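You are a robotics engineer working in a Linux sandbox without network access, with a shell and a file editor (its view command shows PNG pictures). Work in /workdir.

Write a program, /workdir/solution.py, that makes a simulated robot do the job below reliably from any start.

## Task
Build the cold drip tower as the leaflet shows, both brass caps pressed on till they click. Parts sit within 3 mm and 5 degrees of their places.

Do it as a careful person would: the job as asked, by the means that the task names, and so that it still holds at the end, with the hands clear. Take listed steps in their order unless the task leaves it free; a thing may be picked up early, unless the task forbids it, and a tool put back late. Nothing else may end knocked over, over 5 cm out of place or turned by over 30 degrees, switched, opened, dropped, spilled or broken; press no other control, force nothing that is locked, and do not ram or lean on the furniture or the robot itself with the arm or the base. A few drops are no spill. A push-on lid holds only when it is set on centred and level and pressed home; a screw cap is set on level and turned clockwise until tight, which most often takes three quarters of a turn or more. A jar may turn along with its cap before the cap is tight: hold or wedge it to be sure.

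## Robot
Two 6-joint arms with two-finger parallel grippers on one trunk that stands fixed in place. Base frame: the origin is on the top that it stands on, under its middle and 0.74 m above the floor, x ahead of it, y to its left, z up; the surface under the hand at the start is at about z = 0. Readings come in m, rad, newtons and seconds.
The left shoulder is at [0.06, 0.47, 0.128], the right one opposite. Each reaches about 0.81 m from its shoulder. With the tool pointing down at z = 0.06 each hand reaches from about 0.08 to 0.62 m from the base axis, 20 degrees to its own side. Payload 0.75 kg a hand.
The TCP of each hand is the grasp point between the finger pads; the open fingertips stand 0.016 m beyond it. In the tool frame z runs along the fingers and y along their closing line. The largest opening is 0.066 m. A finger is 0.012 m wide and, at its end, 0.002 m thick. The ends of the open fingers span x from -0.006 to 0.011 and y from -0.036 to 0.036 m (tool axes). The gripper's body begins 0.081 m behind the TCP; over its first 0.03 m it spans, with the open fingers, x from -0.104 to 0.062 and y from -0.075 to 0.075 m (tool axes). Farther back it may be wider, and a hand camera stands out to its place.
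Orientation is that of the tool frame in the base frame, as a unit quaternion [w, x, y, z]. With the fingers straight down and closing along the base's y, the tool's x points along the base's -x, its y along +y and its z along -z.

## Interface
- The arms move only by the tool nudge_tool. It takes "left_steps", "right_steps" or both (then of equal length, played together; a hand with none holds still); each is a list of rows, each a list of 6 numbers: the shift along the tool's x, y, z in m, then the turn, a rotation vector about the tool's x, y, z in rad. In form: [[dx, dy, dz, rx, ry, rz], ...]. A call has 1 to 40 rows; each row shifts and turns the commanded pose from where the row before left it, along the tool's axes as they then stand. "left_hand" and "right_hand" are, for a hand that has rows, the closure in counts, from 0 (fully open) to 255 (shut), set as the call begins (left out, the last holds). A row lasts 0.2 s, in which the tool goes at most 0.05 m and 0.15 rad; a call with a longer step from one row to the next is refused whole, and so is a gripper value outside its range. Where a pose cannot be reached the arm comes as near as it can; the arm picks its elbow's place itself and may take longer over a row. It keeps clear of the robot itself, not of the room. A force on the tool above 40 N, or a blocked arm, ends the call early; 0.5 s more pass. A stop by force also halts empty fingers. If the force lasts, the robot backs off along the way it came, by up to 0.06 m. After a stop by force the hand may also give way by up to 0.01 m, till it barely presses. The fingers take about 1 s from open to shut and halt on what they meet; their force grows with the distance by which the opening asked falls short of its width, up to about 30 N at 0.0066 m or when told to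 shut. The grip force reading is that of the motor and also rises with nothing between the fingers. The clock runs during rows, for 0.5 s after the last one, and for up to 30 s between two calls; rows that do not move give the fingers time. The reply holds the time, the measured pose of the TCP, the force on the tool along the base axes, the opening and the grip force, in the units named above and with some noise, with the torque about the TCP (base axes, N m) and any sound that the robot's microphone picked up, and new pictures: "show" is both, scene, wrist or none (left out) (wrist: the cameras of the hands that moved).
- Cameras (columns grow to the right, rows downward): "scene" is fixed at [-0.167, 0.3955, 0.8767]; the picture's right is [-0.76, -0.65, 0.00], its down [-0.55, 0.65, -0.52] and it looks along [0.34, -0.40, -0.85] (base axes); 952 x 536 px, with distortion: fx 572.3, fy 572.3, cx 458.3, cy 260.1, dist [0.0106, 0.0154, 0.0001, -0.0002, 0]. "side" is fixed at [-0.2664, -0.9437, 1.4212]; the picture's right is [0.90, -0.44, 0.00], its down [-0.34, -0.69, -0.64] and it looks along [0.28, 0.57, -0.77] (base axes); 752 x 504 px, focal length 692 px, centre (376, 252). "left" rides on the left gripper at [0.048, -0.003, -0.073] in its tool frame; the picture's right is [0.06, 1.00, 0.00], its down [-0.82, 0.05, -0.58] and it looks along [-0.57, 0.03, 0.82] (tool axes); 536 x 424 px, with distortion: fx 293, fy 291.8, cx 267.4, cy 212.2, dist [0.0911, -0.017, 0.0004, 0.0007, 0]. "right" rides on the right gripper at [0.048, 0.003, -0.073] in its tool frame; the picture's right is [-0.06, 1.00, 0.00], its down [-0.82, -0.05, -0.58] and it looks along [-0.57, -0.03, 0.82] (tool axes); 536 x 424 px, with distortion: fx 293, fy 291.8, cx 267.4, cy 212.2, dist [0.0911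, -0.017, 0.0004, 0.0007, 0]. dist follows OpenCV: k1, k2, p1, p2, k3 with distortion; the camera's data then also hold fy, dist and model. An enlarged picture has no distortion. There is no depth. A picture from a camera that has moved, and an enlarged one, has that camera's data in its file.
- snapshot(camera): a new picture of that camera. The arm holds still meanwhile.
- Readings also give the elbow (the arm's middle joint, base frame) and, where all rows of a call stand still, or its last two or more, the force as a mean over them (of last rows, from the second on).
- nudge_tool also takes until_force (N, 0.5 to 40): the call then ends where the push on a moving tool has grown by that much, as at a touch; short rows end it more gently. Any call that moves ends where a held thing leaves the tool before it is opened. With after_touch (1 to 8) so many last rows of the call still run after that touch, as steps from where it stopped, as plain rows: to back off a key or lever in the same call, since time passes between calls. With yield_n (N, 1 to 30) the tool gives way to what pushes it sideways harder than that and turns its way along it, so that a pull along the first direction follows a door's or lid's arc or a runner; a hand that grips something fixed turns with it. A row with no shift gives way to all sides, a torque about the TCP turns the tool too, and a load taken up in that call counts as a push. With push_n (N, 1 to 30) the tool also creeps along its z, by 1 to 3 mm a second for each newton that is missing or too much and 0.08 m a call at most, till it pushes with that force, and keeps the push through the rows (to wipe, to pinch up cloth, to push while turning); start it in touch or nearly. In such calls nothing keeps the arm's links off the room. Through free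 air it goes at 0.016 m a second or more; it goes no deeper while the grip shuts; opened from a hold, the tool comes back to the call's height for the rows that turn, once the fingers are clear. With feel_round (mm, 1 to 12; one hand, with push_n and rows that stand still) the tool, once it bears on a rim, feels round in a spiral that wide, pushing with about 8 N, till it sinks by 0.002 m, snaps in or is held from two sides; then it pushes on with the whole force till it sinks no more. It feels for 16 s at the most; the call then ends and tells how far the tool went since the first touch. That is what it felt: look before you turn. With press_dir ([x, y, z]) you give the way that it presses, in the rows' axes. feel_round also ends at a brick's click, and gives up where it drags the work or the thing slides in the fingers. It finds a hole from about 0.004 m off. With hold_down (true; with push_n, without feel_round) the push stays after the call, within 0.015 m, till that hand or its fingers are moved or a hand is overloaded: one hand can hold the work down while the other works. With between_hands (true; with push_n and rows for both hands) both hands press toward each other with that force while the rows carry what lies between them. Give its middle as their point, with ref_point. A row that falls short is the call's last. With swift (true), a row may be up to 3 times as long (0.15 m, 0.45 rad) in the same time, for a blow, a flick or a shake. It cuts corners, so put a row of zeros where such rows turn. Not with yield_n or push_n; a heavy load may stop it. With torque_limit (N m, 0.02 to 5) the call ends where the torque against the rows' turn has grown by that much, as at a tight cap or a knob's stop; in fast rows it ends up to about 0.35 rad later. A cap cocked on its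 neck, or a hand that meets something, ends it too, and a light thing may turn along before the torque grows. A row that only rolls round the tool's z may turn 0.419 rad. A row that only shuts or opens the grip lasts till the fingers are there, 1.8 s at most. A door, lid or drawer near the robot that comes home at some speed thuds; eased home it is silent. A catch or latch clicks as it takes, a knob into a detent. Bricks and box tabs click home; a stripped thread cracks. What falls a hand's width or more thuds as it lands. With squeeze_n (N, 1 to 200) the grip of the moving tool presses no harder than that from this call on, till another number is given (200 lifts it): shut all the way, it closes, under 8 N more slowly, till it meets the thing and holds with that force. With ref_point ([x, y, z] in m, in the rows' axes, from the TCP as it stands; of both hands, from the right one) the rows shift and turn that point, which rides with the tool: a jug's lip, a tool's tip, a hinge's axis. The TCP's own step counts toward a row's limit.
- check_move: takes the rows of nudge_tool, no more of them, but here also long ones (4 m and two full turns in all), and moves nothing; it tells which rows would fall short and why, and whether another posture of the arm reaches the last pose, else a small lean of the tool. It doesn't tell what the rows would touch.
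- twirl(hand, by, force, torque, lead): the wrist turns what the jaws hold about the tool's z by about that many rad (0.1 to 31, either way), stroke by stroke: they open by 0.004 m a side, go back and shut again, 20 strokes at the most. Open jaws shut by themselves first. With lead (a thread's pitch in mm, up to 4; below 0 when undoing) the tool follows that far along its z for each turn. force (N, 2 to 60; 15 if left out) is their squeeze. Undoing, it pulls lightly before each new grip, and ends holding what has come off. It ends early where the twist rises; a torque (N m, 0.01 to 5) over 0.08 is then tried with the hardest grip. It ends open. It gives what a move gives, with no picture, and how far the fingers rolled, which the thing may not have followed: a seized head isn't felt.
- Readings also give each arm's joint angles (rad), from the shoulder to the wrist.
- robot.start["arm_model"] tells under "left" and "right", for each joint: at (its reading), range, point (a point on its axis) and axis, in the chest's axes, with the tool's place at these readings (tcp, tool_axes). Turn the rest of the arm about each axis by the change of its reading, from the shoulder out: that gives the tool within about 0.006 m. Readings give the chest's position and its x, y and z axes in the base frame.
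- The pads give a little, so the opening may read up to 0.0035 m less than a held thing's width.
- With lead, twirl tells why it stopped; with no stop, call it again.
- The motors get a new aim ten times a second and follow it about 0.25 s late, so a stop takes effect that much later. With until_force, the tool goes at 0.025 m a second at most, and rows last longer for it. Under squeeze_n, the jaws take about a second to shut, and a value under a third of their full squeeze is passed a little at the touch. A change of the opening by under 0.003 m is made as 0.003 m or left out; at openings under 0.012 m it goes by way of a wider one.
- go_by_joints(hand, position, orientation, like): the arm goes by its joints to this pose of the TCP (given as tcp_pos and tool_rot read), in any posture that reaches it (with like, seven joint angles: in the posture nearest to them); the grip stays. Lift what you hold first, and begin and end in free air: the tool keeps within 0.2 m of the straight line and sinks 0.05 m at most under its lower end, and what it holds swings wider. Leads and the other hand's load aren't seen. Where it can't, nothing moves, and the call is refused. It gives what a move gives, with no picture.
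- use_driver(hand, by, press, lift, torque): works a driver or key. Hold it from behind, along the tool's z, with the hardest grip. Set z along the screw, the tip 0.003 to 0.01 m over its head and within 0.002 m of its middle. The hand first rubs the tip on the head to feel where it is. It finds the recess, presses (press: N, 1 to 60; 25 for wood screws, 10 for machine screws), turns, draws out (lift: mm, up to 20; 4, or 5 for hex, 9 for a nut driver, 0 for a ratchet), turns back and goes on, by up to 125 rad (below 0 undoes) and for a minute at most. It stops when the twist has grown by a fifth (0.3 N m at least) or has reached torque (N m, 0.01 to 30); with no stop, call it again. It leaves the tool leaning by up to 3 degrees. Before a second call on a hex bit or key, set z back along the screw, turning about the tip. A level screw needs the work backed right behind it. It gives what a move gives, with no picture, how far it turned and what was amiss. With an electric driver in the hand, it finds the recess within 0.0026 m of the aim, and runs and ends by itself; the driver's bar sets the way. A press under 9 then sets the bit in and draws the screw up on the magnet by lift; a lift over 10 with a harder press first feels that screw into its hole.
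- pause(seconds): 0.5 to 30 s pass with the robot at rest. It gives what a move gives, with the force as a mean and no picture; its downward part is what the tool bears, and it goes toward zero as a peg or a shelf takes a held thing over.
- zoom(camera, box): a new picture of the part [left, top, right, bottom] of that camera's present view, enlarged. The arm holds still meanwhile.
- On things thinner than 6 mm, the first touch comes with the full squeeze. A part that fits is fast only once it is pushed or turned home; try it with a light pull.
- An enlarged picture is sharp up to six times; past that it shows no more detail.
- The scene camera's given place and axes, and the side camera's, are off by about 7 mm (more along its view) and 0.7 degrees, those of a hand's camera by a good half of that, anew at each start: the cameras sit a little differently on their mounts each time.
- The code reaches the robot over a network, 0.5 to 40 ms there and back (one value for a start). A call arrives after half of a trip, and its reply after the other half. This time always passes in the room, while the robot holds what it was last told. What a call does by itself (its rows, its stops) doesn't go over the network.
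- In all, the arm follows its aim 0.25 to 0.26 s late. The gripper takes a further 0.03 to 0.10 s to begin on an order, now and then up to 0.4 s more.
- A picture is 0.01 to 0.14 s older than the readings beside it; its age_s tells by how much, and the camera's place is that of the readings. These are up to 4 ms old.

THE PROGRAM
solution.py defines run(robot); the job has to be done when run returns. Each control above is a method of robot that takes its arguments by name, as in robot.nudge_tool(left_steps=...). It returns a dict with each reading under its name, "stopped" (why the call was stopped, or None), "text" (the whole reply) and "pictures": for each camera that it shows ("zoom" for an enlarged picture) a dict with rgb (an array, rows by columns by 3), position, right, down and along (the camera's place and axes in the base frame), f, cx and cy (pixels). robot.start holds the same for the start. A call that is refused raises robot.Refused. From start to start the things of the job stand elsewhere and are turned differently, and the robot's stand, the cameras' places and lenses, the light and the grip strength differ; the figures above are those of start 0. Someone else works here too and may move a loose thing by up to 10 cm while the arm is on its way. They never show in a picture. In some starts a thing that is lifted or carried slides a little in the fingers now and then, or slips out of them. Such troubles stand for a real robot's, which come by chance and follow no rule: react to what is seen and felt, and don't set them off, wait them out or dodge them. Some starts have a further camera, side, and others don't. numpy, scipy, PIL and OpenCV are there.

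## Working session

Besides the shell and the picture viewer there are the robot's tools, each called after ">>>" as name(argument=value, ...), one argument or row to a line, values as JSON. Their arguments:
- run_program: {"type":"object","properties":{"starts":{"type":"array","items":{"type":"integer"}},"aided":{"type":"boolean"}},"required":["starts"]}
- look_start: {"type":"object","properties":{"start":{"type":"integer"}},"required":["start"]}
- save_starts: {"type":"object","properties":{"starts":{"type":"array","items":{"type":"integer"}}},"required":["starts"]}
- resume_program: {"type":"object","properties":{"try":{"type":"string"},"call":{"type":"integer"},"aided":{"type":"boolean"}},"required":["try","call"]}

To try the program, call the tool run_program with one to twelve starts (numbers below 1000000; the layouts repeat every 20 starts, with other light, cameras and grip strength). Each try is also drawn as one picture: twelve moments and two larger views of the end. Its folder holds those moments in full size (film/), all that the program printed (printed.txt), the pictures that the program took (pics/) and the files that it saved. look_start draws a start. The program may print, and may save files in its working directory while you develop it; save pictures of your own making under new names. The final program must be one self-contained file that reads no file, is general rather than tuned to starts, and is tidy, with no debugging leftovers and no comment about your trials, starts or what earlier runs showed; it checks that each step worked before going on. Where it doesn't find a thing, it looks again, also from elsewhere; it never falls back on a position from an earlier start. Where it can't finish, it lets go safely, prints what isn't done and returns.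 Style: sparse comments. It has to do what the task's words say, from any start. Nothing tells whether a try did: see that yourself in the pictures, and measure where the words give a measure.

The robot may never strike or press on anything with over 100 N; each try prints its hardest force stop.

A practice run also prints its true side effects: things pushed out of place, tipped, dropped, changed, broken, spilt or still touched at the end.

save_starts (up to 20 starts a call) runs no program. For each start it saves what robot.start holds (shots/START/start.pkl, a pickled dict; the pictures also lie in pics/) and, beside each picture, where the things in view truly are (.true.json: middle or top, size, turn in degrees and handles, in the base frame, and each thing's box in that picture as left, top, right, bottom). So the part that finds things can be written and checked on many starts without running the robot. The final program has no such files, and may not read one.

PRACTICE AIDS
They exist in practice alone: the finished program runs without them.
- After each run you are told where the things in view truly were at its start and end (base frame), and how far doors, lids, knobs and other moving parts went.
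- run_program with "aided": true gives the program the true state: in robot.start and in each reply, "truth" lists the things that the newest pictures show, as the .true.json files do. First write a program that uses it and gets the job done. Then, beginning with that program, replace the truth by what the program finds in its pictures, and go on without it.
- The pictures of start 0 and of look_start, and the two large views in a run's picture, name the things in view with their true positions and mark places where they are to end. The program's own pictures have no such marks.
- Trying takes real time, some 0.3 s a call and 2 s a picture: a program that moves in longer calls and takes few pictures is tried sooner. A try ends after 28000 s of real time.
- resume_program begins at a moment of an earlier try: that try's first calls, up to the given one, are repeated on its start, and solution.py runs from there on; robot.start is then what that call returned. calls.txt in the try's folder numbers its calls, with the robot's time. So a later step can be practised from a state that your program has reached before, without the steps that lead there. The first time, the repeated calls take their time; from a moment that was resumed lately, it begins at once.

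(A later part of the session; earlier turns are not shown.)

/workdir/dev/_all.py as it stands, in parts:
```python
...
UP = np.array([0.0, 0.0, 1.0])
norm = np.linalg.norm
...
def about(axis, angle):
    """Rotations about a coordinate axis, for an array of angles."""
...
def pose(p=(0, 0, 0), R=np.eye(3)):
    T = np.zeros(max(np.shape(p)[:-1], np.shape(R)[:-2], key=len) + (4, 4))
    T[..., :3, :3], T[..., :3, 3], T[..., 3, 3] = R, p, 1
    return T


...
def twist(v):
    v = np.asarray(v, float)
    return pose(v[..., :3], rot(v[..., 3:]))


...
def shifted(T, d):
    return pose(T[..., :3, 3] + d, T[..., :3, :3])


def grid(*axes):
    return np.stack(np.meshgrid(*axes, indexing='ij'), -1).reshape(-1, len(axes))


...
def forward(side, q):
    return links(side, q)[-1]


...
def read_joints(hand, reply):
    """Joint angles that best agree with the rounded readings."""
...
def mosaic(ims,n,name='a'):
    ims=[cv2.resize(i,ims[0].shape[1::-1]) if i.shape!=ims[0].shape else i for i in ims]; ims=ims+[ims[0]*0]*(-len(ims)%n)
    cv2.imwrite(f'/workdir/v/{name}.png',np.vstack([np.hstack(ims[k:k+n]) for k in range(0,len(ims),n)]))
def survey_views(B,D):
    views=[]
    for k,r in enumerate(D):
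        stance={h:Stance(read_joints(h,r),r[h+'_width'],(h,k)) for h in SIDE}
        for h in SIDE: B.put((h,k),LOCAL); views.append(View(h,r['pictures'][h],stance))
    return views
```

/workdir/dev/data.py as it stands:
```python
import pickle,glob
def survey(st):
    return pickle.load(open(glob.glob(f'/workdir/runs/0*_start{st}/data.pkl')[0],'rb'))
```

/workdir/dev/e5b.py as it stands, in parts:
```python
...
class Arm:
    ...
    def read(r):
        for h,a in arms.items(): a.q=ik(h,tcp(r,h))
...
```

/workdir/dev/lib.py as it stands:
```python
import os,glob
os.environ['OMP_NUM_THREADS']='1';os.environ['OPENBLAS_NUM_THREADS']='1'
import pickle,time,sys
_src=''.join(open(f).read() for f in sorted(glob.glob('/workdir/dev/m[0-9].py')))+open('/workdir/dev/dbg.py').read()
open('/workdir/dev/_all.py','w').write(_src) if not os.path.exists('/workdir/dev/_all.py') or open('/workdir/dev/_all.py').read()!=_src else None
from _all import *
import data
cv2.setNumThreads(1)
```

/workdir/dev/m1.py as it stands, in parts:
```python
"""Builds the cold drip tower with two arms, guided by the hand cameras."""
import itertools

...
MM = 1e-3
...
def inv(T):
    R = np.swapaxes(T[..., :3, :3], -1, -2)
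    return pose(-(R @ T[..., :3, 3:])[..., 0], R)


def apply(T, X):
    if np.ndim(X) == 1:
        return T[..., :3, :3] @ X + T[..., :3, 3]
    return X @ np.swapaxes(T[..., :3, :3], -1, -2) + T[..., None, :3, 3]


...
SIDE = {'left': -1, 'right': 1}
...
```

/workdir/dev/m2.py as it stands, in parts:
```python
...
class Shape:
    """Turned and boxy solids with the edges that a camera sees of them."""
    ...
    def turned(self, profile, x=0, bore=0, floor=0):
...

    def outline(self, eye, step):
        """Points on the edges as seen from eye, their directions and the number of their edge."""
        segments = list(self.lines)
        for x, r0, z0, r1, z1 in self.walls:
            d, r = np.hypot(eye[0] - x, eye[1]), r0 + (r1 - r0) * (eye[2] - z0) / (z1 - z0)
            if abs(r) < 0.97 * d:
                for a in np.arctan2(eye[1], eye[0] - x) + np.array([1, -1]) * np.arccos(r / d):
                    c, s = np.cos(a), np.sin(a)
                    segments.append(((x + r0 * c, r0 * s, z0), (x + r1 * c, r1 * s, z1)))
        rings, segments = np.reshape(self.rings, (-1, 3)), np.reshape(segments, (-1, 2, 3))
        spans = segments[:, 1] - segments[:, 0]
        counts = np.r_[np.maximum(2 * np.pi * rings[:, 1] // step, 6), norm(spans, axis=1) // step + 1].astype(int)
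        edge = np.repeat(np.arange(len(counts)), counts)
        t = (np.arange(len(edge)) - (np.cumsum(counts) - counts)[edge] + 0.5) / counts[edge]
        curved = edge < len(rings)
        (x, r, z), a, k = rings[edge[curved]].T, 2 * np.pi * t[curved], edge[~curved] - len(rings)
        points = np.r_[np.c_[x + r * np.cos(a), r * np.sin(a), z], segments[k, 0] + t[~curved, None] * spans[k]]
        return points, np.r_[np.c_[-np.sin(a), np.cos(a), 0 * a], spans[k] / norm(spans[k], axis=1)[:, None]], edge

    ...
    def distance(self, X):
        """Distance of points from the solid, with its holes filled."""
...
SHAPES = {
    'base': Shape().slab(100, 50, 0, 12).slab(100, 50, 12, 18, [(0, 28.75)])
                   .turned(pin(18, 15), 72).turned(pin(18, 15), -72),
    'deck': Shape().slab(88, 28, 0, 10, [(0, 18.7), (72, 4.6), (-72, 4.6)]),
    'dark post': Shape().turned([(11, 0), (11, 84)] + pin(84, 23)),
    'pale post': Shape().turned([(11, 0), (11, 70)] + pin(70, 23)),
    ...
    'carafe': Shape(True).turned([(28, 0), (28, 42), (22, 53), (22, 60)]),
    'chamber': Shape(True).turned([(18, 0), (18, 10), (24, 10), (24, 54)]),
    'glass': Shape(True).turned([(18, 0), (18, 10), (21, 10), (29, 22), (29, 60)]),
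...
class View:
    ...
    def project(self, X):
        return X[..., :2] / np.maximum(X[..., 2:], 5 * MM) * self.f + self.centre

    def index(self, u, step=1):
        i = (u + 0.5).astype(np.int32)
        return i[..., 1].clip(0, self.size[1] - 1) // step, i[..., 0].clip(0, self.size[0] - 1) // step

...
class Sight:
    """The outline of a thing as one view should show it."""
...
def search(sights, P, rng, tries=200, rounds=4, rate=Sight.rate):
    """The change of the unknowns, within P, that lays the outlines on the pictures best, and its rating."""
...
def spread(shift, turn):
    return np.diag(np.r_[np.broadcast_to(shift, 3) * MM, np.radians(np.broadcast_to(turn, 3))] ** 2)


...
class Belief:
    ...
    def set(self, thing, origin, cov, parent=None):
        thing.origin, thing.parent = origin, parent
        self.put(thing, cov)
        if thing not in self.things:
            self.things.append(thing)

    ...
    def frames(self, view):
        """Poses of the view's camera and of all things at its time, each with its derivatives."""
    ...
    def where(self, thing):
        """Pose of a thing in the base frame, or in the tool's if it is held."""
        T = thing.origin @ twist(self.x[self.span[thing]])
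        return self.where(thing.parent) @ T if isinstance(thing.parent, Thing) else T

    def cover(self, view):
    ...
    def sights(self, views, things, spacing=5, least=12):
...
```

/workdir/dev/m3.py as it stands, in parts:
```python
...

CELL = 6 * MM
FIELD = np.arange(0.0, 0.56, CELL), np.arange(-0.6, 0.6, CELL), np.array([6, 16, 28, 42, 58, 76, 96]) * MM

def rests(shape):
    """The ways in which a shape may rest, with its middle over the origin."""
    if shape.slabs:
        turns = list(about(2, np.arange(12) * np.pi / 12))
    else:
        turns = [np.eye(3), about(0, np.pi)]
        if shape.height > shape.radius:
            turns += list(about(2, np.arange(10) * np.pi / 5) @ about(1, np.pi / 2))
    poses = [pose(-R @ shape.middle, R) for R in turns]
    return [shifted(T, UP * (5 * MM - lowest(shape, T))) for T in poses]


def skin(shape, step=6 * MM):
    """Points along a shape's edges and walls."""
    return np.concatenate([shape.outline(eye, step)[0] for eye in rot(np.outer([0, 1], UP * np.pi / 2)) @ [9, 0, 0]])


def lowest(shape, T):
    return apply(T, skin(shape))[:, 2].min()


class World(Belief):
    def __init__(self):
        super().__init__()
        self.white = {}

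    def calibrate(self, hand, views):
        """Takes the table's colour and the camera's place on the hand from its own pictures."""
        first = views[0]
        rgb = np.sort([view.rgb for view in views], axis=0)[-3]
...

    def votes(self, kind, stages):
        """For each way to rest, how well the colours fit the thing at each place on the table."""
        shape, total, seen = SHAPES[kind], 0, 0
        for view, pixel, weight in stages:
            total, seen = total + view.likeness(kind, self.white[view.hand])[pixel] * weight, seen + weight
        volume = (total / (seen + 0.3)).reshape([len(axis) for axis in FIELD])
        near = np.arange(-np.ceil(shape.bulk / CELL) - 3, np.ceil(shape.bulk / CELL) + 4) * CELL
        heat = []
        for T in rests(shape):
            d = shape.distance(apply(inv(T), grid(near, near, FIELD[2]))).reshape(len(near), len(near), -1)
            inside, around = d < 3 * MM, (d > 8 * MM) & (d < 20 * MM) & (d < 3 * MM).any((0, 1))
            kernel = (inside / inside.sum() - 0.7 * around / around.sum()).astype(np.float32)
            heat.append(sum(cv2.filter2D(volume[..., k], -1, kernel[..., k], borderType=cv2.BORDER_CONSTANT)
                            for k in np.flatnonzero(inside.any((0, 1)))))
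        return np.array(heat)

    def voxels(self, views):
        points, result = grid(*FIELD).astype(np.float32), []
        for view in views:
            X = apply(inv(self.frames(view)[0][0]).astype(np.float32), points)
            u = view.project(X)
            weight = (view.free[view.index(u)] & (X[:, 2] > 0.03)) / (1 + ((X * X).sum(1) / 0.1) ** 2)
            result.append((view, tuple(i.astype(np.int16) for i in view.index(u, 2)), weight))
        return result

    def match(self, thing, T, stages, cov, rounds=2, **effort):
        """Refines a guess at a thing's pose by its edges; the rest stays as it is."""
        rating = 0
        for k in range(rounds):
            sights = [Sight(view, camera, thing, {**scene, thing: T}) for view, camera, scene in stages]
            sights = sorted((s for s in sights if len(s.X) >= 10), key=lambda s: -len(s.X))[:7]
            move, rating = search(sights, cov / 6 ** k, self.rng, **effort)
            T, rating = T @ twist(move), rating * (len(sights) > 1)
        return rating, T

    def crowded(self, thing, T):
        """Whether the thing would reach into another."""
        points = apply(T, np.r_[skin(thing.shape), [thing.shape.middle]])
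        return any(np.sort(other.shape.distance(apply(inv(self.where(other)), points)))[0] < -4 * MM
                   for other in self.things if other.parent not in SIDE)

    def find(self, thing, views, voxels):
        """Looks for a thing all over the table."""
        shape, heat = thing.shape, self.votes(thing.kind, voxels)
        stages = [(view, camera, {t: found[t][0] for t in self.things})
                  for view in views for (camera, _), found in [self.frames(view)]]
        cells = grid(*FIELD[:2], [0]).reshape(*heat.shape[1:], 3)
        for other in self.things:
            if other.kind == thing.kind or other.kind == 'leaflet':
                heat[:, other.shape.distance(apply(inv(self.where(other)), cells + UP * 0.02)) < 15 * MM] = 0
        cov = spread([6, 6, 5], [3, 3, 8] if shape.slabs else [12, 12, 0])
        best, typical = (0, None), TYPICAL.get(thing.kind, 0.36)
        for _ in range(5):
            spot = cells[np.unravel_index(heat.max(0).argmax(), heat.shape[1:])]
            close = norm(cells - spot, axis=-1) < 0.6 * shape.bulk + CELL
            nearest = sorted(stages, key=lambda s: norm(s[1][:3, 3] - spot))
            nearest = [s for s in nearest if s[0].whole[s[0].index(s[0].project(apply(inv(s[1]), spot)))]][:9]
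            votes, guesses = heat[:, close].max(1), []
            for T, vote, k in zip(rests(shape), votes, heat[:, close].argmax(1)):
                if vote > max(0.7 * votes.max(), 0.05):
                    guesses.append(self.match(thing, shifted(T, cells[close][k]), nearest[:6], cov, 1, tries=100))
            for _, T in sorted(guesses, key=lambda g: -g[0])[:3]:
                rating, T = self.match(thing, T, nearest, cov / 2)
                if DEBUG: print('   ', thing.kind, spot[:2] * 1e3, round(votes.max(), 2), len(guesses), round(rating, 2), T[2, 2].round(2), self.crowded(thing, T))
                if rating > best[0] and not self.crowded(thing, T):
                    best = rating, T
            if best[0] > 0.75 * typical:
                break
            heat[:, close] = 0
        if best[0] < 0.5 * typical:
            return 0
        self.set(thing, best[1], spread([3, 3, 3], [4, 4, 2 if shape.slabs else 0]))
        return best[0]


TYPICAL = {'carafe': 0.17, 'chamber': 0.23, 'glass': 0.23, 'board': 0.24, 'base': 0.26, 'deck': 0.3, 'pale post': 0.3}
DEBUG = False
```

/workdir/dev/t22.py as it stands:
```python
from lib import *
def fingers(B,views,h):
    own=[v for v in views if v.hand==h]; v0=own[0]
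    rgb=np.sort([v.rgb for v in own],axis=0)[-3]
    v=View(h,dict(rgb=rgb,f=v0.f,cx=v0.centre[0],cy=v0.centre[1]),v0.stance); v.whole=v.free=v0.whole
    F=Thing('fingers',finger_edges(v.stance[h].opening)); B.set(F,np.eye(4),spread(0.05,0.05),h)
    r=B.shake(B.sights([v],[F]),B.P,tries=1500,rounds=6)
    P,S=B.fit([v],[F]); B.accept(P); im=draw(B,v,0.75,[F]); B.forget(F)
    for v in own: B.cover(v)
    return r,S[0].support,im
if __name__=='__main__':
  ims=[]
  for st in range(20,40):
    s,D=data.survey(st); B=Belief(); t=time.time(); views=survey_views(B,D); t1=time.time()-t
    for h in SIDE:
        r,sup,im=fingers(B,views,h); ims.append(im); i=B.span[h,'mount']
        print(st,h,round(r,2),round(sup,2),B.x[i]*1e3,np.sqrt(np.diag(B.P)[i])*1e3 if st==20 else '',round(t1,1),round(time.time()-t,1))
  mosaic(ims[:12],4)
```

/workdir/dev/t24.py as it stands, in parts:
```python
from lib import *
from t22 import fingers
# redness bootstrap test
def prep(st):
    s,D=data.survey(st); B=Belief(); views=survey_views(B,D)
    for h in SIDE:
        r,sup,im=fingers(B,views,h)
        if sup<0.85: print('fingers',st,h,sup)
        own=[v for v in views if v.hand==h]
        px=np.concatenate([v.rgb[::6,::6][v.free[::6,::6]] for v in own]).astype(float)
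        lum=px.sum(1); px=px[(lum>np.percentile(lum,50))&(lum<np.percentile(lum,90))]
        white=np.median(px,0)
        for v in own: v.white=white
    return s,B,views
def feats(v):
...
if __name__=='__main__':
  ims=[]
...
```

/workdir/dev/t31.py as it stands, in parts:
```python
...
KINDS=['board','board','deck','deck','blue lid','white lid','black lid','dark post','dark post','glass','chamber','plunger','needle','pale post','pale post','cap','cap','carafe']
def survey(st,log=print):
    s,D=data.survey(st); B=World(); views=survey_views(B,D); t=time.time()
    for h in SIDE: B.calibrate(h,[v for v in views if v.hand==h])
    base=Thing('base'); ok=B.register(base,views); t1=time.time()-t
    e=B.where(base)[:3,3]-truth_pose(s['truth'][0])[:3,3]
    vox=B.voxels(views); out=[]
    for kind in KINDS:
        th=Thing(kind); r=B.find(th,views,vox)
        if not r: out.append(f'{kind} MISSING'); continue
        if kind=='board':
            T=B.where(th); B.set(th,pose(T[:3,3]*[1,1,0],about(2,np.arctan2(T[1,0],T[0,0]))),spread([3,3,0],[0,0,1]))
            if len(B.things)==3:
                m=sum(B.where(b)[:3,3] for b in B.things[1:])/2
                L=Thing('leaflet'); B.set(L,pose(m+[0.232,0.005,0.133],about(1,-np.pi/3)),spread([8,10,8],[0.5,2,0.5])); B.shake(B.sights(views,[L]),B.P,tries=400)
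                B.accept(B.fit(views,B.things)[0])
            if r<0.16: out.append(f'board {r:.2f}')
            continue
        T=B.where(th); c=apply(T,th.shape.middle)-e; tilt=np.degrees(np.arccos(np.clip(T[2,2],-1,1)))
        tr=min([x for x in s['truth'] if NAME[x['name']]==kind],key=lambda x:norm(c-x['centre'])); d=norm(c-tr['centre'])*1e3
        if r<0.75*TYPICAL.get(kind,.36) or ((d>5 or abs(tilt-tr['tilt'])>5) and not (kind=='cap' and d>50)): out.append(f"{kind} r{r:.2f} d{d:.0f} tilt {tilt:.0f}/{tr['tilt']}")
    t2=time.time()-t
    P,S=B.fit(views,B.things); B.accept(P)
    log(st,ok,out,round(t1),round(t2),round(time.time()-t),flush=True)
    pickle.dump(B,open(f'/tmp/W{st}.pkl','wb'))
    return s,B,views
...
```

```bash
cd /workdir/dev; python - <<'E'
s=open('m3.py').read()
a=s.index('    def crowded'); b=s.index('    def find')
s=s[:a]+'''    def crowded(self, thing, T):
        """Whether the thing would reach into another."""
        for other in self.things:
            between = inv(self.where(other)) @ T
            if other.parent not in SIDE and min(other.shape.distance(apply(between, thing.shape.skin)).min(),
                                                thing.shape.distance(apply(inv(between), other.shape.skin)).min()) < -4 * MM:
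                return True
        return False

'''+s[b:]
a=s.index('def skin('); b=s.index('class World')
s=s[:a]+s[b:]
s=s.replace("lowest(shape, T)","apply(T, shape.skin)[:, 2].min()")
s=s.replace("                rating, T = self.match(thing, T, nearest, cov / 2)\n","                rating, T = self.match(thing, T, nearest, cov / 2)\n                rating *= 0.88 if T[2, 2] < -0.7 else 1\n")
s=s.replace("best[0] > 0.75 * typical","best[0] > 0.8 * typical")
open('m3.py','w').write(s)
s=open('m2.py').read()
s=s.replace('''    def outline(self''','''    @functools.cached_property
    def skin(self):
        """Points along the edges and walls, and up the axis."""
        points = [self.outline(np.array(eye), 6 * MM)[0] for eye in ([9, 0, 0], [0, 9, 0])]
        return np.concatenate(points + [np.linspace([0, 0, 0], self.middle, 5)])

    def outline(self''')
open('m2.py','w').write(s)
s=open('m1.py').read()
s=s.replace("import itertools","import functools\nimport itertools")
open('m1.py','w').write(s)
E
python -c "from lib import *"; (python t31.py `seq 20 29` > /tmp/o1 2>&1 & python t31.py `seq 30 39` > /tmp/o2 2>&1; wait); cat /tmp/o1 /tmp/o2
```

```text
20 True [] 6 21 24
21 True [] 8 24 28
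22 True [] 5 22 25
23 True [] 7 21 24
24 True ['chamber r0.28 d11 tilt 87/90'] 5 21 24
25 True ['blue lid r0.39 d3 tilt 7/0'] 6 24 28
26 True ['blue lid r0.19 d201 tilt 2/0', 'glass r0.21 d20 tilt 175/0', 'cap r0.39 d2 tilt 84/90'] 6 25 29
27 True [] 7 26 31
28 True ['blue lid r0.38 d1 tilt 5/0', 'chamber r0.24 d11 tilt 89/90'] 8 25 29
29 True ['blue lid r0.38 d2 tilt 6/0'] 7 25 29
30 True ['black lid r0.37 d3 tilt 6/0', 'cap r0.42 d3 tilt 6/0'] 7 23 27
31 True ['blue lid r0.38 d1 tilt 6/0'] 7 25 28
32 True [] 6 22 26
33 True [] 7 23 26
34 True ['black lid r0.38 d1 tilt 6/0'] 6 24 27
35 True [] 5 20 24
36 True [] 6 23 27
37 True [] 8 25 29
38 True [] 7 23 27
39 True [] 7 26 29
```

```bash
cd /workdir/dev; python t31.py 26 | grep -E "blue|glass"; cp ../v/a.png ../v/b.png; python t31.py 24 | grep chamber; cat > t32.py <<'E'
from lib import *
from t24 import prep
def crops(B,views,th,n=6,size=300,things=None):
    S=sorted(B.sights(views,[th]),key=lambda s:-len(s.X))[:n]; out=[]
    for s in S:
        c=s.u.mean(0); r=max(np.ptp(s.u,axis=0).max()*0.8,30); k=size/2/r
        M=np.array([[k,0,size/2-k*c[0]],[0,k,size/2-k*c[1]]])
        im=cv2.warpAffine(np.ascontiguousarray(s.view.rgb[:,:,::-1]),M,(size,size),flags=cv2.INTER_CUBIC); im=(255*(im/255.)**0.75).astype(np.uint8)
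        for x in B.sights([s.view],things or [th],least=1):
            for p in x.u*k+M[:,2]: cv2.circle(im,(int(round(p[0]*8)),int(round(p[1]*8))),8,(0,255,0),-1,cv2.LINE_AA,3)
        out.append(im)
    return out+[np.zeros((size,size,3),np.uint8)]*(n-len(out))
def load(st):
    s,D=data.survey(st); B=pickle.load(open(f'/tmp/W{st}.pkl','rb')); views=survey_views(Belief(),D)
    for v in views: B.cover(v)
    return s,B,views
if __name__=='__main__':
    ims=[]
    for a in sys.argv[1:]:
        st,kind=a.split(':'); s,B,views=load(int(st))
        for th in B.things:
            if th.kind==kind: ims+=crops(B,views,th)
    mosaic(ims,6)
E
python t32.py 24:chamber 28:chamber 26:glass
```

```text
    blue lid [ 270. -402.] 0.66 2 0.39 1.0 True
    blue lid [ 270. -402.] 0.66 2 0.27 -1.0 True
    blue lid [ 252. -114.] 0.54 2 0.37 1.0 True
    blue lid [ 252. -114.] 0.54 2 0.26 -0.98 True
    blue lid [ 150. -228.] 0.5 2 0.19 1.0 False
    blue lid [ 150. -228.] 0.5 2 0.14 -1.0 False
    blue lid [528. 498.] 0.5 2 0.11 0.97 False
    blue lid [528. 498.] 0.5 2 0.06 -0.97 False
    blue lid [528. 456.] 0.48 2 0.17 0.88 False
    blue lid [528. 456.] 0.48 2 0.15 -0.89 False
    glass [ 156. -240.] 0.62 12 0.32 1.0 True
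    glass [ 156. -240.] 0.62 12 0.17 -1.0 False
    glass [ 156. -240.] 0.62 12 0.1 0.12 True
    glass [ 144. -210.] 0.43 7 0.21 -1.0 False
    glass [ 144. -210.] 0.43 7 0.09 0.14 True
    glass [ 144. -210.] 0.43 7 0.11 0.0 True
26 True ['blue lid r0.19 d201 tilt 2/0', 'glass r0.21 d20 tilt 175/0', 'cap r0.39 d2 tilt 84/90'] 6 25 29
    chamber [264. 480.] 0.53 12 0.28 0.05 False
    chamber [264. 480.] 0.53 12 0.25 -0.03 False
    chamber [264. 480.] 0.53 12 0.26 -0.01 False
24 True ['chamber r0.28 d11 tilt 87/90'] 7 24 28
```

View /workdir/v/a.png

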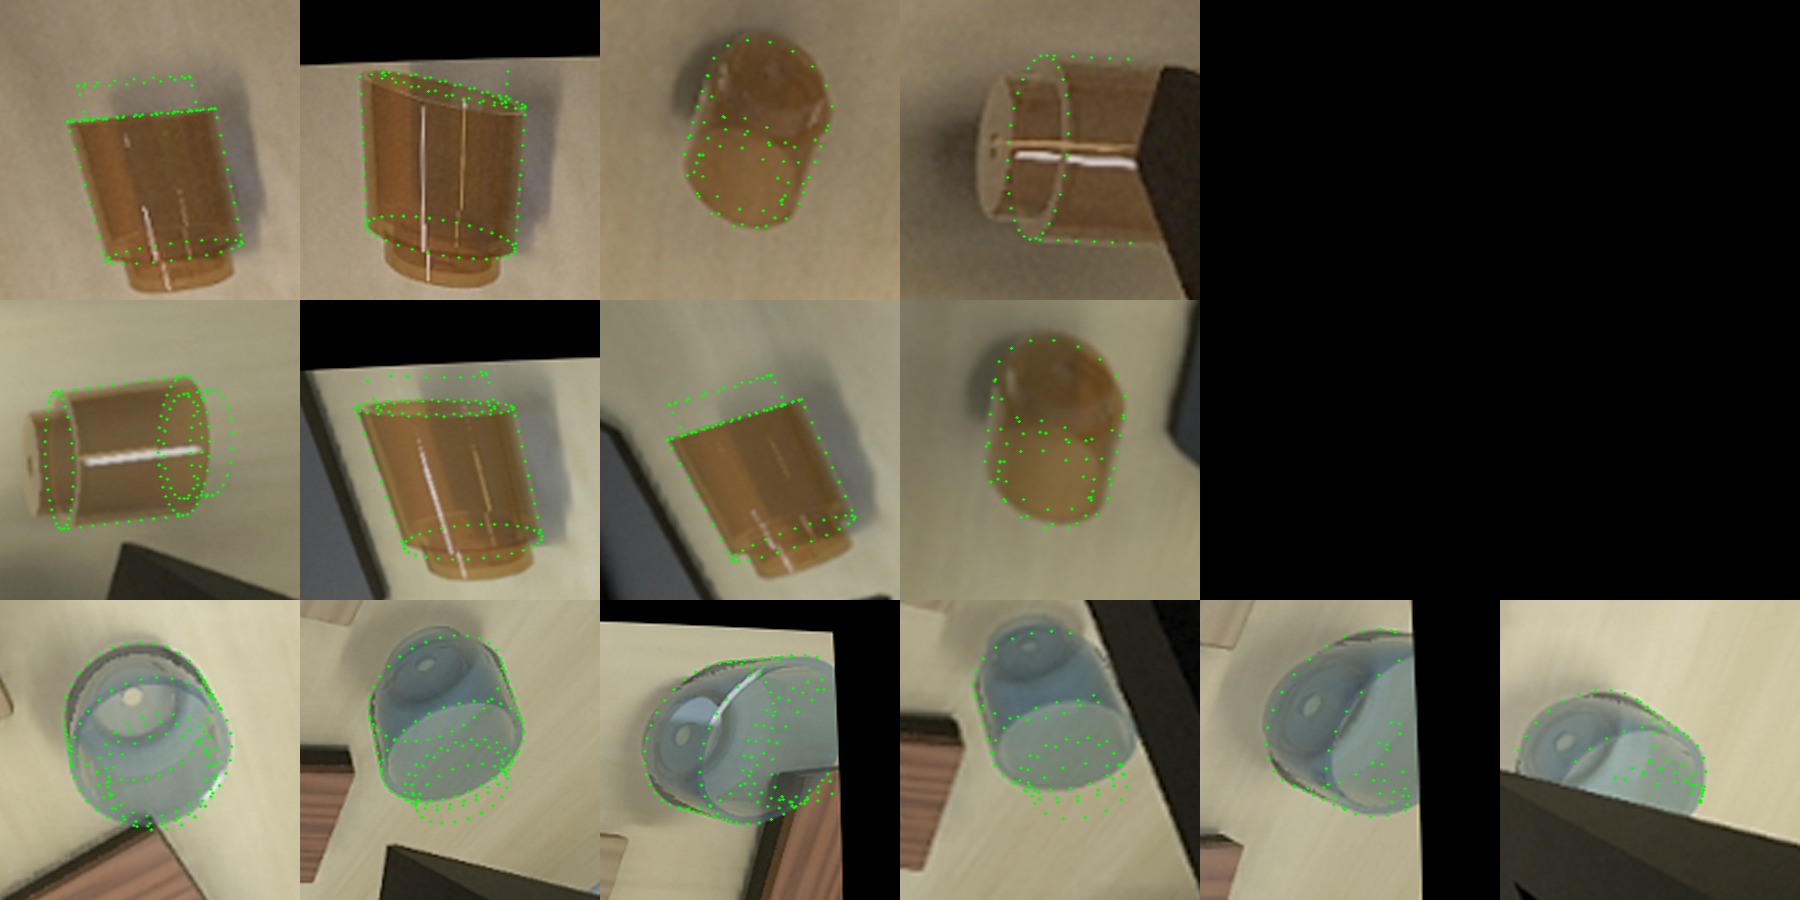

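```bash
cd /workdir/dev; python - <<'E'
s=open('m3.py').read()
a=s.index('    def match'); b=s.index('TYPICAL = ')
s=s[:a]+'''    def match(self, thing, T, stages, cov, rounds=2, **effort):
        """Refines a guess at a thing's pose by its edges, with the rest held; rates it by edges and colour."""
        for k in range(rounds):
            sights = [Sight(view, camera, thing, {**scene, thing: T}) for view, camera, scene, _ in stages]
            sights = sorted((s for s in sights if len(s.X) >= 10), key=lambda s: -len(s.X))[:7]
            move, rating = search(sights, cov / 6 ** k, self.rng, **effort)
            T = T @ twist(move)
        inner, colours = apply(T, 0.88 * thing.shape.skin + 0.12 * thing.shape.middle), [[0]]
        for view, camera, _, likeness in stages:
            u = view.project(apply(inv(camera), inner))
            colours.append(likeness[view.index(u[view.free[view.index(u)]], 2)])
        rating *= np.concatenate(colours).mean() * (0.88 if T[2, 2] < -0.7 else 1) * (len(sights) > 1)
        return rating / TYPICAL[thing.kind], T

    def overlap(self, thing, T):
        """How far the thing would reach into another."""
        depth = 0
        for other in self.things:
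            if other.parent not in SIDE and other.kind != 'board':
                between = inv(self.where(other)) @ T
                depth = max(depth, -other.shape.distance(apply(between, thing.shape.skin)).min(),
                            -thing.shape.distance(apply(inv(between), other.shape.skin)).min())
        return depth

    def find(self, thing, views, voxels):
        """Looks for a thing all over the table; returns how well it was seen, about 1 for well."""
        shape, maps = thing.shape, [view.likeness(thing.kind, self.white[view.hand]) for view in views]
        stages = [(view, camera, {t: found[t][0] for t in self.things}, likeness)
                  for view, likeness in zip(views, maps) for (camera, _), found in [self.frames(view)]]
        heat = votes(shape, maps, voxels)
        cells = grid(*FIELD[:2], [0]).reshape(*heat.shape[1:], 3)
        for other in self.things:
            if other.kind in (thing.kind, 'leaflet'):
                heat[:, other.shape.distance(apply(inv(self.where(other)), cells + UP * 0.02)) < 15 * MM] = 0
        cov, best = spread([6, 6, 5], [3, 3, 8] if shape.slabs else [12, 12, 0]), (0, None)
        flip = pose(2 * shape.middle, about(0, np.pi))
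        for _ in range(5):
            spot = cells[np.unravel_index(heat.max(0).argmax(), heat.shape[1:])]
            close = norm(cells - spot, axis=-1) < 0.6 * shape.bulk + CELL
            nearest = sorted(stages, key=lambda s: norm(s[1][:3, 3] - spot))
            nearest = [s for s in nearest if s[0].whole[s[0].index(s[0].project(apply(inv(s[1]), spot)))]][:9]
            ranks = heat[:, close].max(1)
            guesses = [self.match(thing, shifted(T, cells[close][k]), nearest[:6], cov, 1, tries=100)
                       for T, rank, k in zip(rests(shape), ranks, heat[:, close].argmax(1))
                       if rank > max(0.7 * ranks.max(), 0.05)]
            guesses = [T for _, T in sorted(guesses, key=lambda g: -g[0])[:2]]
            for T in guesses + [T @ flip for T in guesses[:not shape.slabs]]:
                rating, T = self.match(thing, T, nearest, cov / 2, 3)
                rating *= np.interp(self.overlap(thing, T), [3 * MM, 8 * MM], [1, 0])
                if DEBUG: print('   ', thing.kind, spot[:2] * 1e3, round(ranks.max(), 2), round(rating, 2), T[2, 2].round(2))
                best = max(best, (rating, T), key=lambda b: b[0])
            if best[0] > 0.75:
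                break
            heat[:, close] = 0
        if best[0] < 0.45:
            return 0
        self.set(thing, best[1], spread([3, 3, 3], [4, 4, 2 if shape.slabs else 0]))
        return best[0]


TYPICAL = {k: 0.2 for k in SHAPES}
DEBUG = False
'''
a=s.index('    def votes'); b=s.index('    def voxels')
s=s[:a]+s[b:]
s=s.replace('''class World(''','''def votes(shape, maps, voxels):
    """For each way to rest, how well the colours fit the shape at each place on the table."""
    total = sum(likeness[pixel] * weight for likeness, (pixel, weight) in zip(maps, voxels))
    volume = (total / (sum(weight for _, weight in voxels) + 0.3)).reshape([len(axis) for axis in FIELD])
    near = np.arange(-np.ceil(shape.bulk / CELL) - 3, np.ceil(shape.bulk / CELL) + 4) * CELL
    heat = []
    for T in rests(shape):
        d = shape.distance(apply(inv(T), grid(near, near, FIELD[2]))).reshape(len(near), len(near), -1)
        inside, around = d < 3 * MM, (d > 8 * MM) & (d < 20 * MM) & (d < 3 * MM).any((0, 1))
        kernel = (inside / inside.sum() - 0.7 * around / around.sum()).astype(np.float32)
        heat.append(sum(cv2.filter2D(volume[..., k], -1, kernel[..., k], borderType=cv2.BORDER_CONSTANT)
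                        for k in np.flatnonzero(inside.any((0, 1)))))
    return np.array(heat)


class World(''')
s=s.replace("result.append((view, tuple(","result.append((tuple(")
open('m3.py','w').write(s)
s=open('m2.py').read()
s=s.replace("'chamber': Shape(True).turned([(18, 0), (18, 10), (24, 10), (24, 54)]),","'chamber': Shape().turned([(18, 0), (18, 10), (24, 10), (24, 54)]),")
open('m2.py','w').write(s)
s=open('t31.py').read()
s=s.replace("if r<0.16: out.append","R.setdefault(kind,[]).append(r)\n            if r<0.16: out.append").replace("        if r<0.75*TYPICAL.get(kind,.36) or ((d>5 or abs(tilt-tr['tilt'])>5)","        R.setdefault(kind,[]).append(r)\n        if r<0.7 or ((d>5 or abs(tilt-tr['tilt'])>8)").replace("def survey","R={}\ndef survey")
s+="    else: print({k:np.percentile(v,[0,50]).round(2).tolist() for k,v in R.items()})\n"
open('t31.py','w').write(s)
E
python -c "from lib import *"; (python t31.py `seq 20 29` > /tmp/o1 2>&1 & python t31.py `seq 30 39` > /tmp/o2 2>&1; wait); cat /tmp/o1 /tmp/o2
```

```text
20 True ['dark post r1.00 d24 tilt 179/0', 'carafe MISSING'] 6 25 29
21 True ['dark post r1.20 d22 tilt 179/0', 'dark post r1.30 d24 tilt 180/0', 'plunger r0.77 d159 tilt 15/0', 'carafe r0.64 d2 tilt 1/0'] 6 31 35
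22 True ['dark post r1.23 d24 tilt 179/0', 'carafe r0.68 d2 tilt 1/0'] 6 30 34
23 True ['dark post r1.23 d26 tilt 180/0', 'dark post r1.27 d24 tilt 180/0', 'carafe r0.66 d16 tilt 178/0'] 8 30 35
24 True ['plunger r0.80 d169 tilt 18/0', 'pale post r0.96 d25 tilt 179/0', 'pale post r0.94 d24 tilt 179/0', 'carafe r0.54 d18 tilt 179/0'] 8 32 35
25 True ['dark post r1.14 d24 tilt 180/0', 'dark post r1.22 d24 tilt 180/0', 'carafe r0.60 d1 tilt 1/0'] 6 33 37
26 True ['dark post r1.40 d22 tilt 180/0', 'dark post r1.41 d24 tilt 180/0', 'carafe r0.55 d2 tilt 1/0'] 6 27 32
27 True ['dark post r1.19 d24 tilt 179/0', 'plunger r0.92 d100 tilt 37/0', 'carafe r0.57 d18 tilt 177/0'] 8 30 34
28 True ['dark post r1.20 d23 tilt 180/0', 'dark post r1.18 d25 tilt 180/0', 'pale post r1.08 d23 tilt 179/0', 'carafe r0.61 d1 tilt 0/0'] 6 32 36
29 True ['dark post r1.27 d23 tilt 180/0', 'dark post r1.24 d22 tilt 180/0', 'carafe r0.63 d2 tilt 1/0'] 8 31 36
{'board': [0.53, 0.9], 'deck': [0.87, 1.14], 'blue lid': [1.69, 1.75], 'white lid': [1.56, 1.7], 'black lid': [1.46, 1.69], 'dark post': [1.0, 1.23], 'glass': [0.78, 1.1], 'chamber': [1.18, 1.3], 'plunger': [0.77, 1.66], 'needle': [1.1, 1.52], 'pale post': [0.78, 0.9], 'cap': [1.43, 1.76], 'carafe': [0.54, 0.61]}
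30 True ['dark post r1.18 d23 tilt 179/0', 'carafe r0.45 d19 tilt 178/0'] 7 31 34
31 True ['carafe r0.62 d3 tilt 2/0'] 7 31 35
32 True ['dark post r1.21 d24 tilt 180/0', 'pale post r1.00 d25 tilt 179/0', 'pale post r0.91 d24 tilt 180/0', 'carafe r0.61 d1 tilt 1/0'] 7 30 33
33 True ['dark post r1.28 d23 tilt 180/0', 'dark post r1.30 d23 tilt 179/0', 'carafe r0.53 d1 tilt 1/0'] 6 30 34
34 True ['dark post r1.19 d23 tilt 179/0', 'dark post r1.38 d24 tilt 180/0', 'pale post r0.92 d23 tilt 179/0', 'carafe r0.60 d19 tilt 179/0'] 8 32 36
35 True ['dark post r1.27 d24 tilt 179/0', 'carafe MISSING'] 7 30 34
36 True ['dark post r1.19 d25 tilt 180/0', 'carafe r0.58 d1 tilt 1/0'] 7 32 35
37 True ['pale post r0.84 d24 tilt 179/0', 'carafe r0.63 d2 tilt 1/0'] 6 30 35
38 True ['dark post r1.26 d23 tilt 179/0', 'carafe r0.59 d2 tilt 1/0'] 7 29 33
39 True ['dark post r1.29 d24 tilt 180/0', 'dark post r1.27 d26 tilt 180/0', 'pale post r0.85 d25 tilt 179/0', 'carafe r0.66 d2 tilt 1/0'] 7 28 32
{'board': [0.62, 0.93], 'deck': [1.03, 1.15], 'blue lid': [1.56, 1.76], 'white lid': [1.32, 1.7], 'black lid': [1.55, 1.66], 'dark post': [1.1, 1.25], 'glass': [0.89, 1.12], 'chamber': [1.32, 1.41], 'plunger': [1.43, 1.72], 'needle': [1.38, 1.48], 'pale post': [0.78, 0.92], 'cap': [1.23, 1.76], 'carafe': [0.45, 0.6]}
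```

```bash
cd /workdir/dev; python - <<'E'
s=open('m3.py').read()
a=s.index('    def overlap'); b=s.index('    def find')
s=s[:a]+'''    def air(self, thing, T):
        """Distance of the thing from the nearest other one or the table; below zero where it reaches in."""
        gaps = [apply(T, thing.shape.skin)[:, 2].min()]
        for other in self.things:
            if other.parent not in SIDE and other is not thing:
                between = inv(self.where(other)) @ T
                gaps += [other.shape.distance(apply(between, thing.shape.skin)).min(),
                         thing.shape.distance(apply(inv(between), other.shape.skin)).min()]
        return min(gaps)

'''+s[b:]
s=s.replace("np.interp(self.overlap(thing, T), [3 * MM, 8 * MM], [1, 0])","np.interp(abs(self.air(thing, T)), [3 * MM, 10 * MM], [1, 0])")
s=s.replace("(0.88 if T[2, 2] < -0.7 else 1)","(0.8 if T[2, 2] < -0.7 else 1)")
s=s.replace("TYPICAL = {k: 0.2 for k in SHAPES}\n","")
s=s.replace("TYPICAL[thing.kind]","CLEARNESS.get(thing.kind, 0.33)")
s=s.replace("CELL = 6 * MM\n","CLEARNESS = {'carafe': 0.12, 'pale post': 0.18, 'board': 0.17, 'base': 0.17, 'deck': 0.22, 'glass': 0.22,\n             'dark post': 0.24, 'chamber': 0.26, 'needle': 0.29}\nCELL = 6 * MM\n")
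open('m3.py','w').write(s)
E
python -c "from lib import *"; (python t31.py `seq 20 29` > /tmp/o1 2>&1 & python t31.py `seq 30 39` > /tmp/o2 2>&1; wait); cat /tmp/o1 /tmp/o2
```

```text
20 True ['carafe r0.67 d2 tilt 18/17'] 5 31 34
21 True [] 8 33 38
22 True [] 7 28 32
23 True [] 7 26 30
24 True [] 6 25 29
25 True ['deck r0.69 d2 tilt 8/12'] 6 31 36
26 True [] 6 26 31
27 True [] 6 29 33
28 True [] 6 25 28
29 True [] 6 29 34
{'board': [0.53, 1.06], 'deck': [0.69, 1.04], 'blue lid': [1.03, 1.07], 'white lid': [0.95, 1.03], 'black lid': [0.87, 1.03], 'dark post': [0.88, 0.98], 'glass': [0.71, 0.97], 'chamber': [0.91, 0.99], 'plunger': [0.86, 1.0], 'needle': [0.75, 1.03], 'pale post': [0.87, 1.01], 'cap': [0.86, 1.07], 'carafe': [0.67, 1.0]}
30 True [] 7 32 38
31 True [] 6 26 29
32 True [] 7 26 30
33 True [] 6 25 28
34 True [] 7 28 32
35 True ['carafe r0.69 d2 tilt 20/21'] 6 29 32
36 True [] 6 25 29
37 True [] 8 31 36
38 True [] 6 25 29
39 True [] 8 25 30
{'board': [0.73, 1.09], 'deck': [0.96, 1.03], 'blue lid': [0.95, 1.07], 'white lid': [0.8, 1.02], 'black lid': [0.94, 1.0], 'dark post': [0.92, 1.01], 'glass': [0.81, 1.02], 'chamber': [1.01, 1.09], 'plunger': [0.89, 1.04], 'needle': [0.95, 1.02], 'pale post': [0.87, 0.99], 'cap': [0.74, 1.05], 'carafe': [0.69, 0.95]}
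```

```bash
cd /workdir/dev; cat > t33.py <<'E'
from t32 import *
ims=[]
for st in range(20,40):
    s,B,views=load(st)
    caps=sorted([t for t in B.things if t.kind=='cap'],key=lambda t:-B.where(t)[1,3])
    print(st,[(np.round(B.where(t)[:3,3]*1e3),int(np.degrees(np.arccos(B.where(t)[2,2])))) for t in caps])
    for th in caps: ims+=crops(B,views,th,3,150)
mosaic(ims,12)
E
python t33.py | sed 's/array//g'
```

```text
20 [(([401., 103.,  -0.]), 1), (([ 327., -175.,    9.]), 1)]
21 [(([399., 106.,   8.]), 88), (([ 464., -190.,   10.]), 0)]
22 [(([380.,  54.,   8.]), 84), (([ 333., -311.,   10.]), 1)]
23 [(([432., 145.,   9.]), 1), (([ 363., -263.,    9.]), 0)]
24 [(([304., 232.,   9.]), 0), (([ 325., -137.,    9.]), 1)]
25 [(([437., 139.,  10.]), 0), (([ 290., -192.,    9.]), 1)]
26 [(([447.,  16.,   8.]), 86), (([ 330., -425.,    9.]), 1)]
27 [(([438., 138.,   9.]), 1), (([ 326., -316.,   10.]), 1)]
28 [(([359., 211.,   9.]), 1), (([ 306., -156.,    9.]), 0)]
29 [(([327., 233.,   9.]), 0), (([ 321., -179.,    9.]), 0)]
30 [(([300., 285.,  10.]), 0), (([ 317., -316.,   10.]), 1)]
31 [(([394., 116.,   8.]), 88), (([ 382., -193.,    9.]), 0)]
32 [(([287., 234.,   9.]), 1), (([ 329., -213.,   10.]), 0)]
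33 [(([393.,  95.,   7.]), 86), (([ 302., -295.,   10.]), 0)]
34 [(([305., 166.,   9.]), 0), (([ 335., -207.,   10.]), 0)]
35 [(([438., 115.,   9.]), 1), (([ 356., -273.,    9.]), 0)]
36 [(([373., 234.,  10.]), 0), (([ 351., -185.,    9.]), 0)]
37 [(([450., 121.,   9.]), 1), (([ 327., -410.,    9.]), 88)]
38 [(([419., 170.,   9.]), 1), (([ 399., -106.,    9.]), 0)]
39 [(([307., 170.,   9.]), 0), (([ 374., -264.,   10.]), 1)]
```

View /workdir/v/a.png

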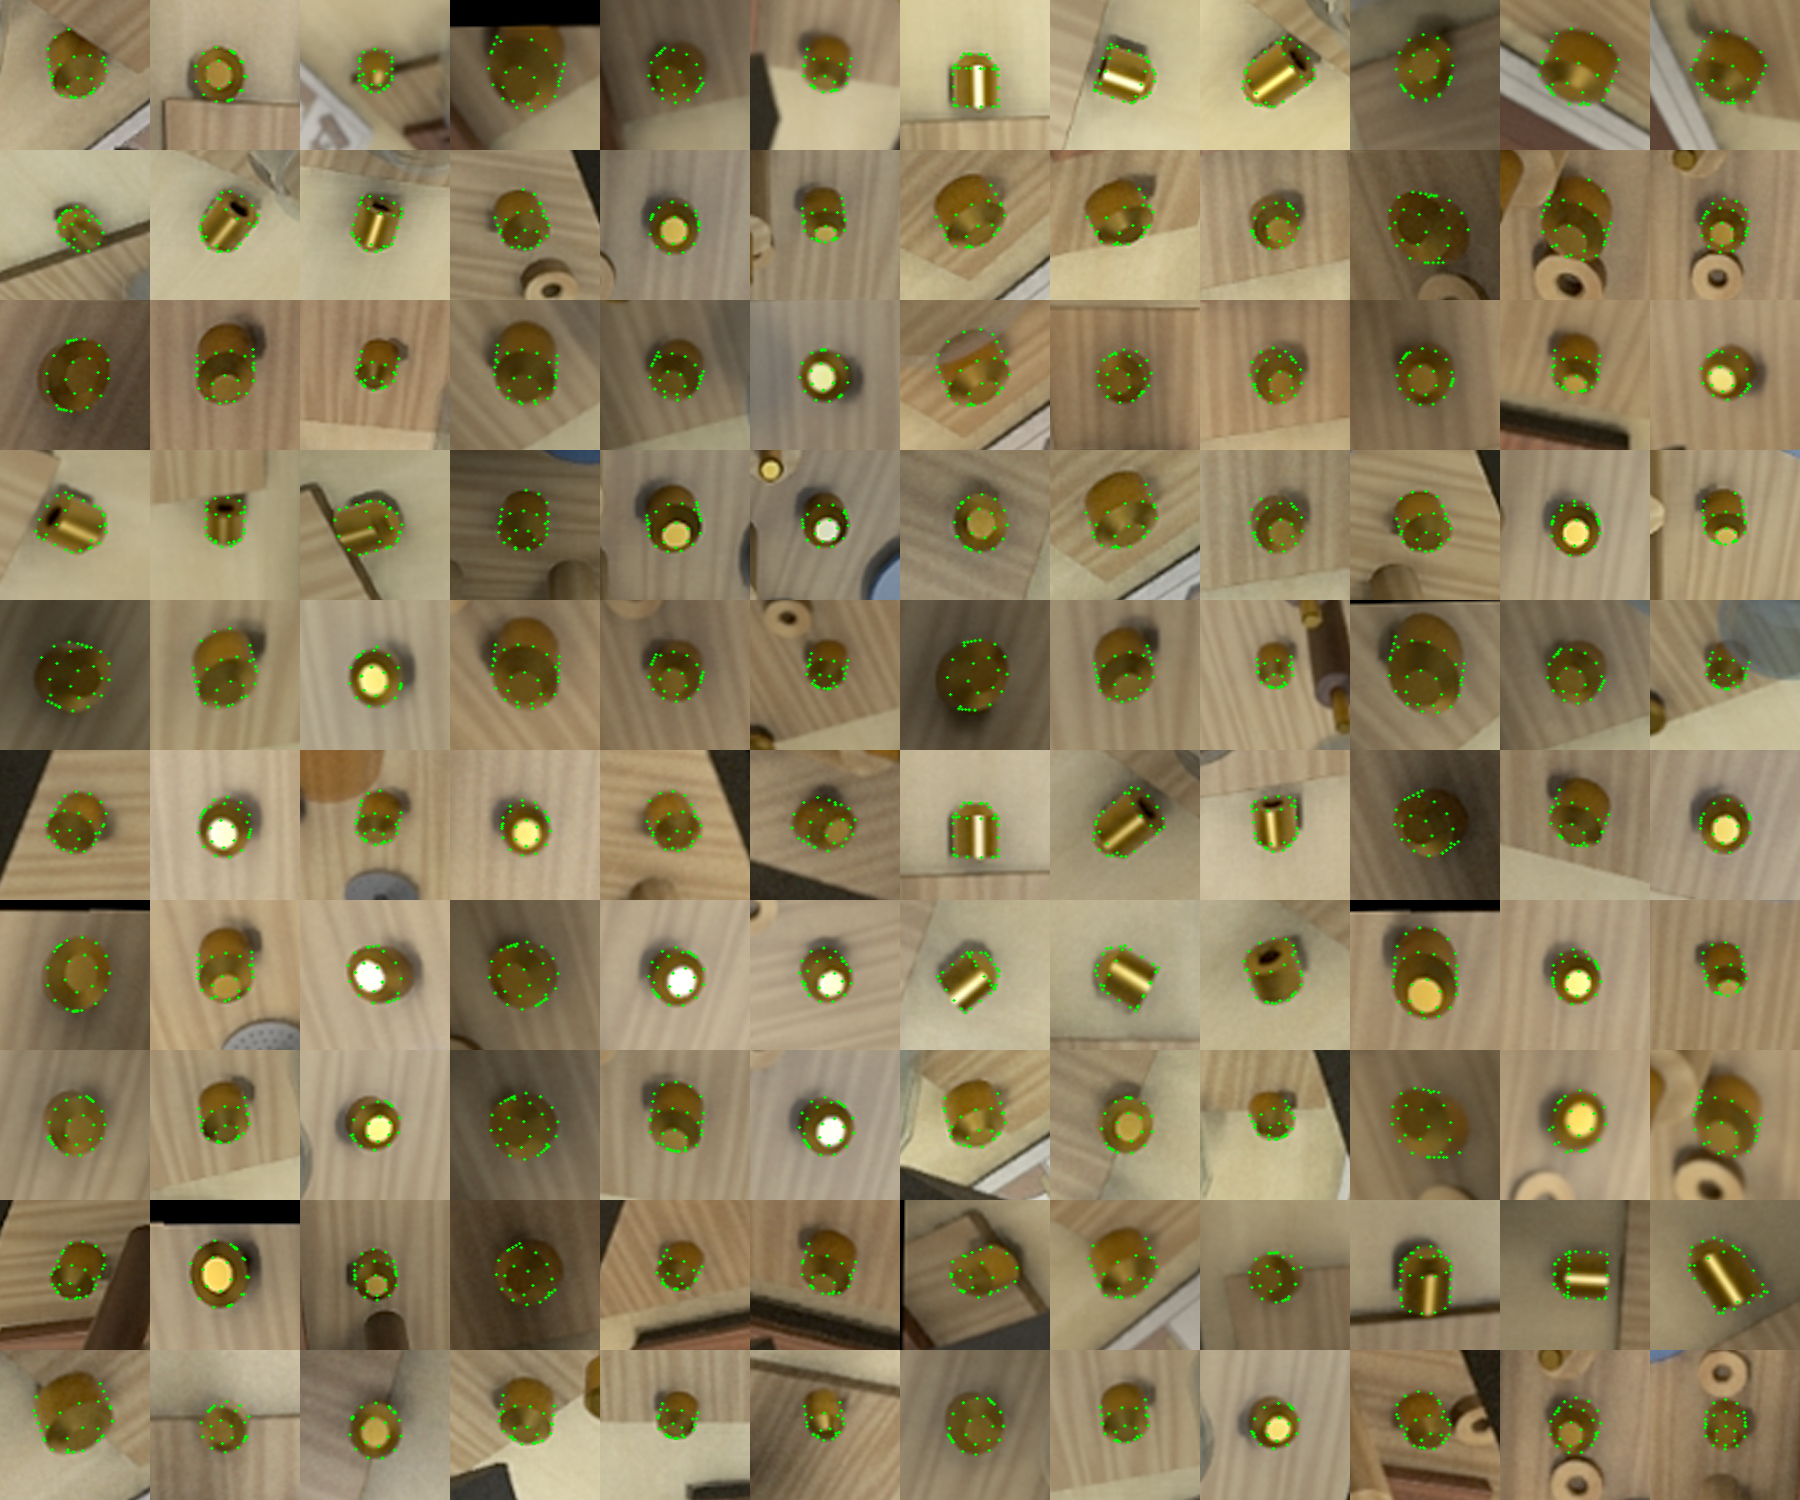

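```bash
cd /workdir/dev; cat > t34.py <<'E'
from lib import *
import json
ims=[]
for st,cam in ((0,'side'),(1,'side'),(2,'side'),(3,'side'),(4,'side'),(5,'side'),(6,'side'),(7,'side'),(0,'scene'),(3,'scene'),(7,'scene')):
    s=pickle.load(open(f'/workdir/shots/{st}/start.pkl','rb'))
    if cam not in s['pictures']: continue
    p=s['pictures'][cam]; C=pose(p['position'],np.c_[p['right'],p['down'],p['along']])
    for h in SIDE:
        T=forward(SIDE[h],read_joints(h,s)); X=apply(inv(C)@T,np.array([0,0,-0.1])); c=X[:2]/X[2]*p['f']+[p['cx'],p['cy']]; k=300/(0.36/X[2]*p['f'])
        M=np.array([[k,0,150-k*c[0]],[0,k,150-k*c[1]]])
        im=cv2.warpAffine(np.ascontiguousarray(p['rgb'][:,:,::-1]),M,(300,300),flags=cv2.INTER_CUBIC); ims.append((255*(im/255.)**0.45).astype(np.uint8))
ims=ims[:12]
from t32 import load
for st in (22,25,30):
    s,B,views=load(st)
    for v in views[14:16]:
        (C,_),found=B.frames(v); o='left' if v.hand=='right' else 'right'
        X=apply(inv(C)@found[o][0],np.array([0,0,-0.1])); c=v.project(X); k=300/(0.36/X[2]*v.f); M=np.array([[k,0,150-k*c[0]],[0,k,150-k*c[1]]])
        im=cv2.warpAffine(np.ascontiguousarray(v.rgb[:,:,::-1]),M,(300,300),flags=cv2.INTER_CUBIC); ims.append((255*(im/255.)**0.45).astype(np.uint8))
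mosaic(ims,6)
E
python t34.py; ls ../runs/004_start3 ../runs/004_start3/pics | head -40
```

```text
../runs/004_start3:
calls.txt
film
film.png
log.txt
pics
printed.txt
solution.py
zooms.pkl

../runs/004_start3/pics:
000_left.json
000_left.png
000_right.json
000_right.png
000_scene.json
000_scene.png
000_side.json
000_side.png
003_scene.json
003_scene.png
004_zoom.json
004_zoom.png
005_zoom.json
005_zoom.png
006_zoom.json
006_zoom.png
007_zoom.json
007_zoom.png
008_zoom.json
008_zoom.png
009_zoom.json
009_zoom.png
010_zoom.json
010_zoom.png
011_zoom.json
011_zoom.png
012_zoom.json
012_zoom.png
013_zoom.json
```

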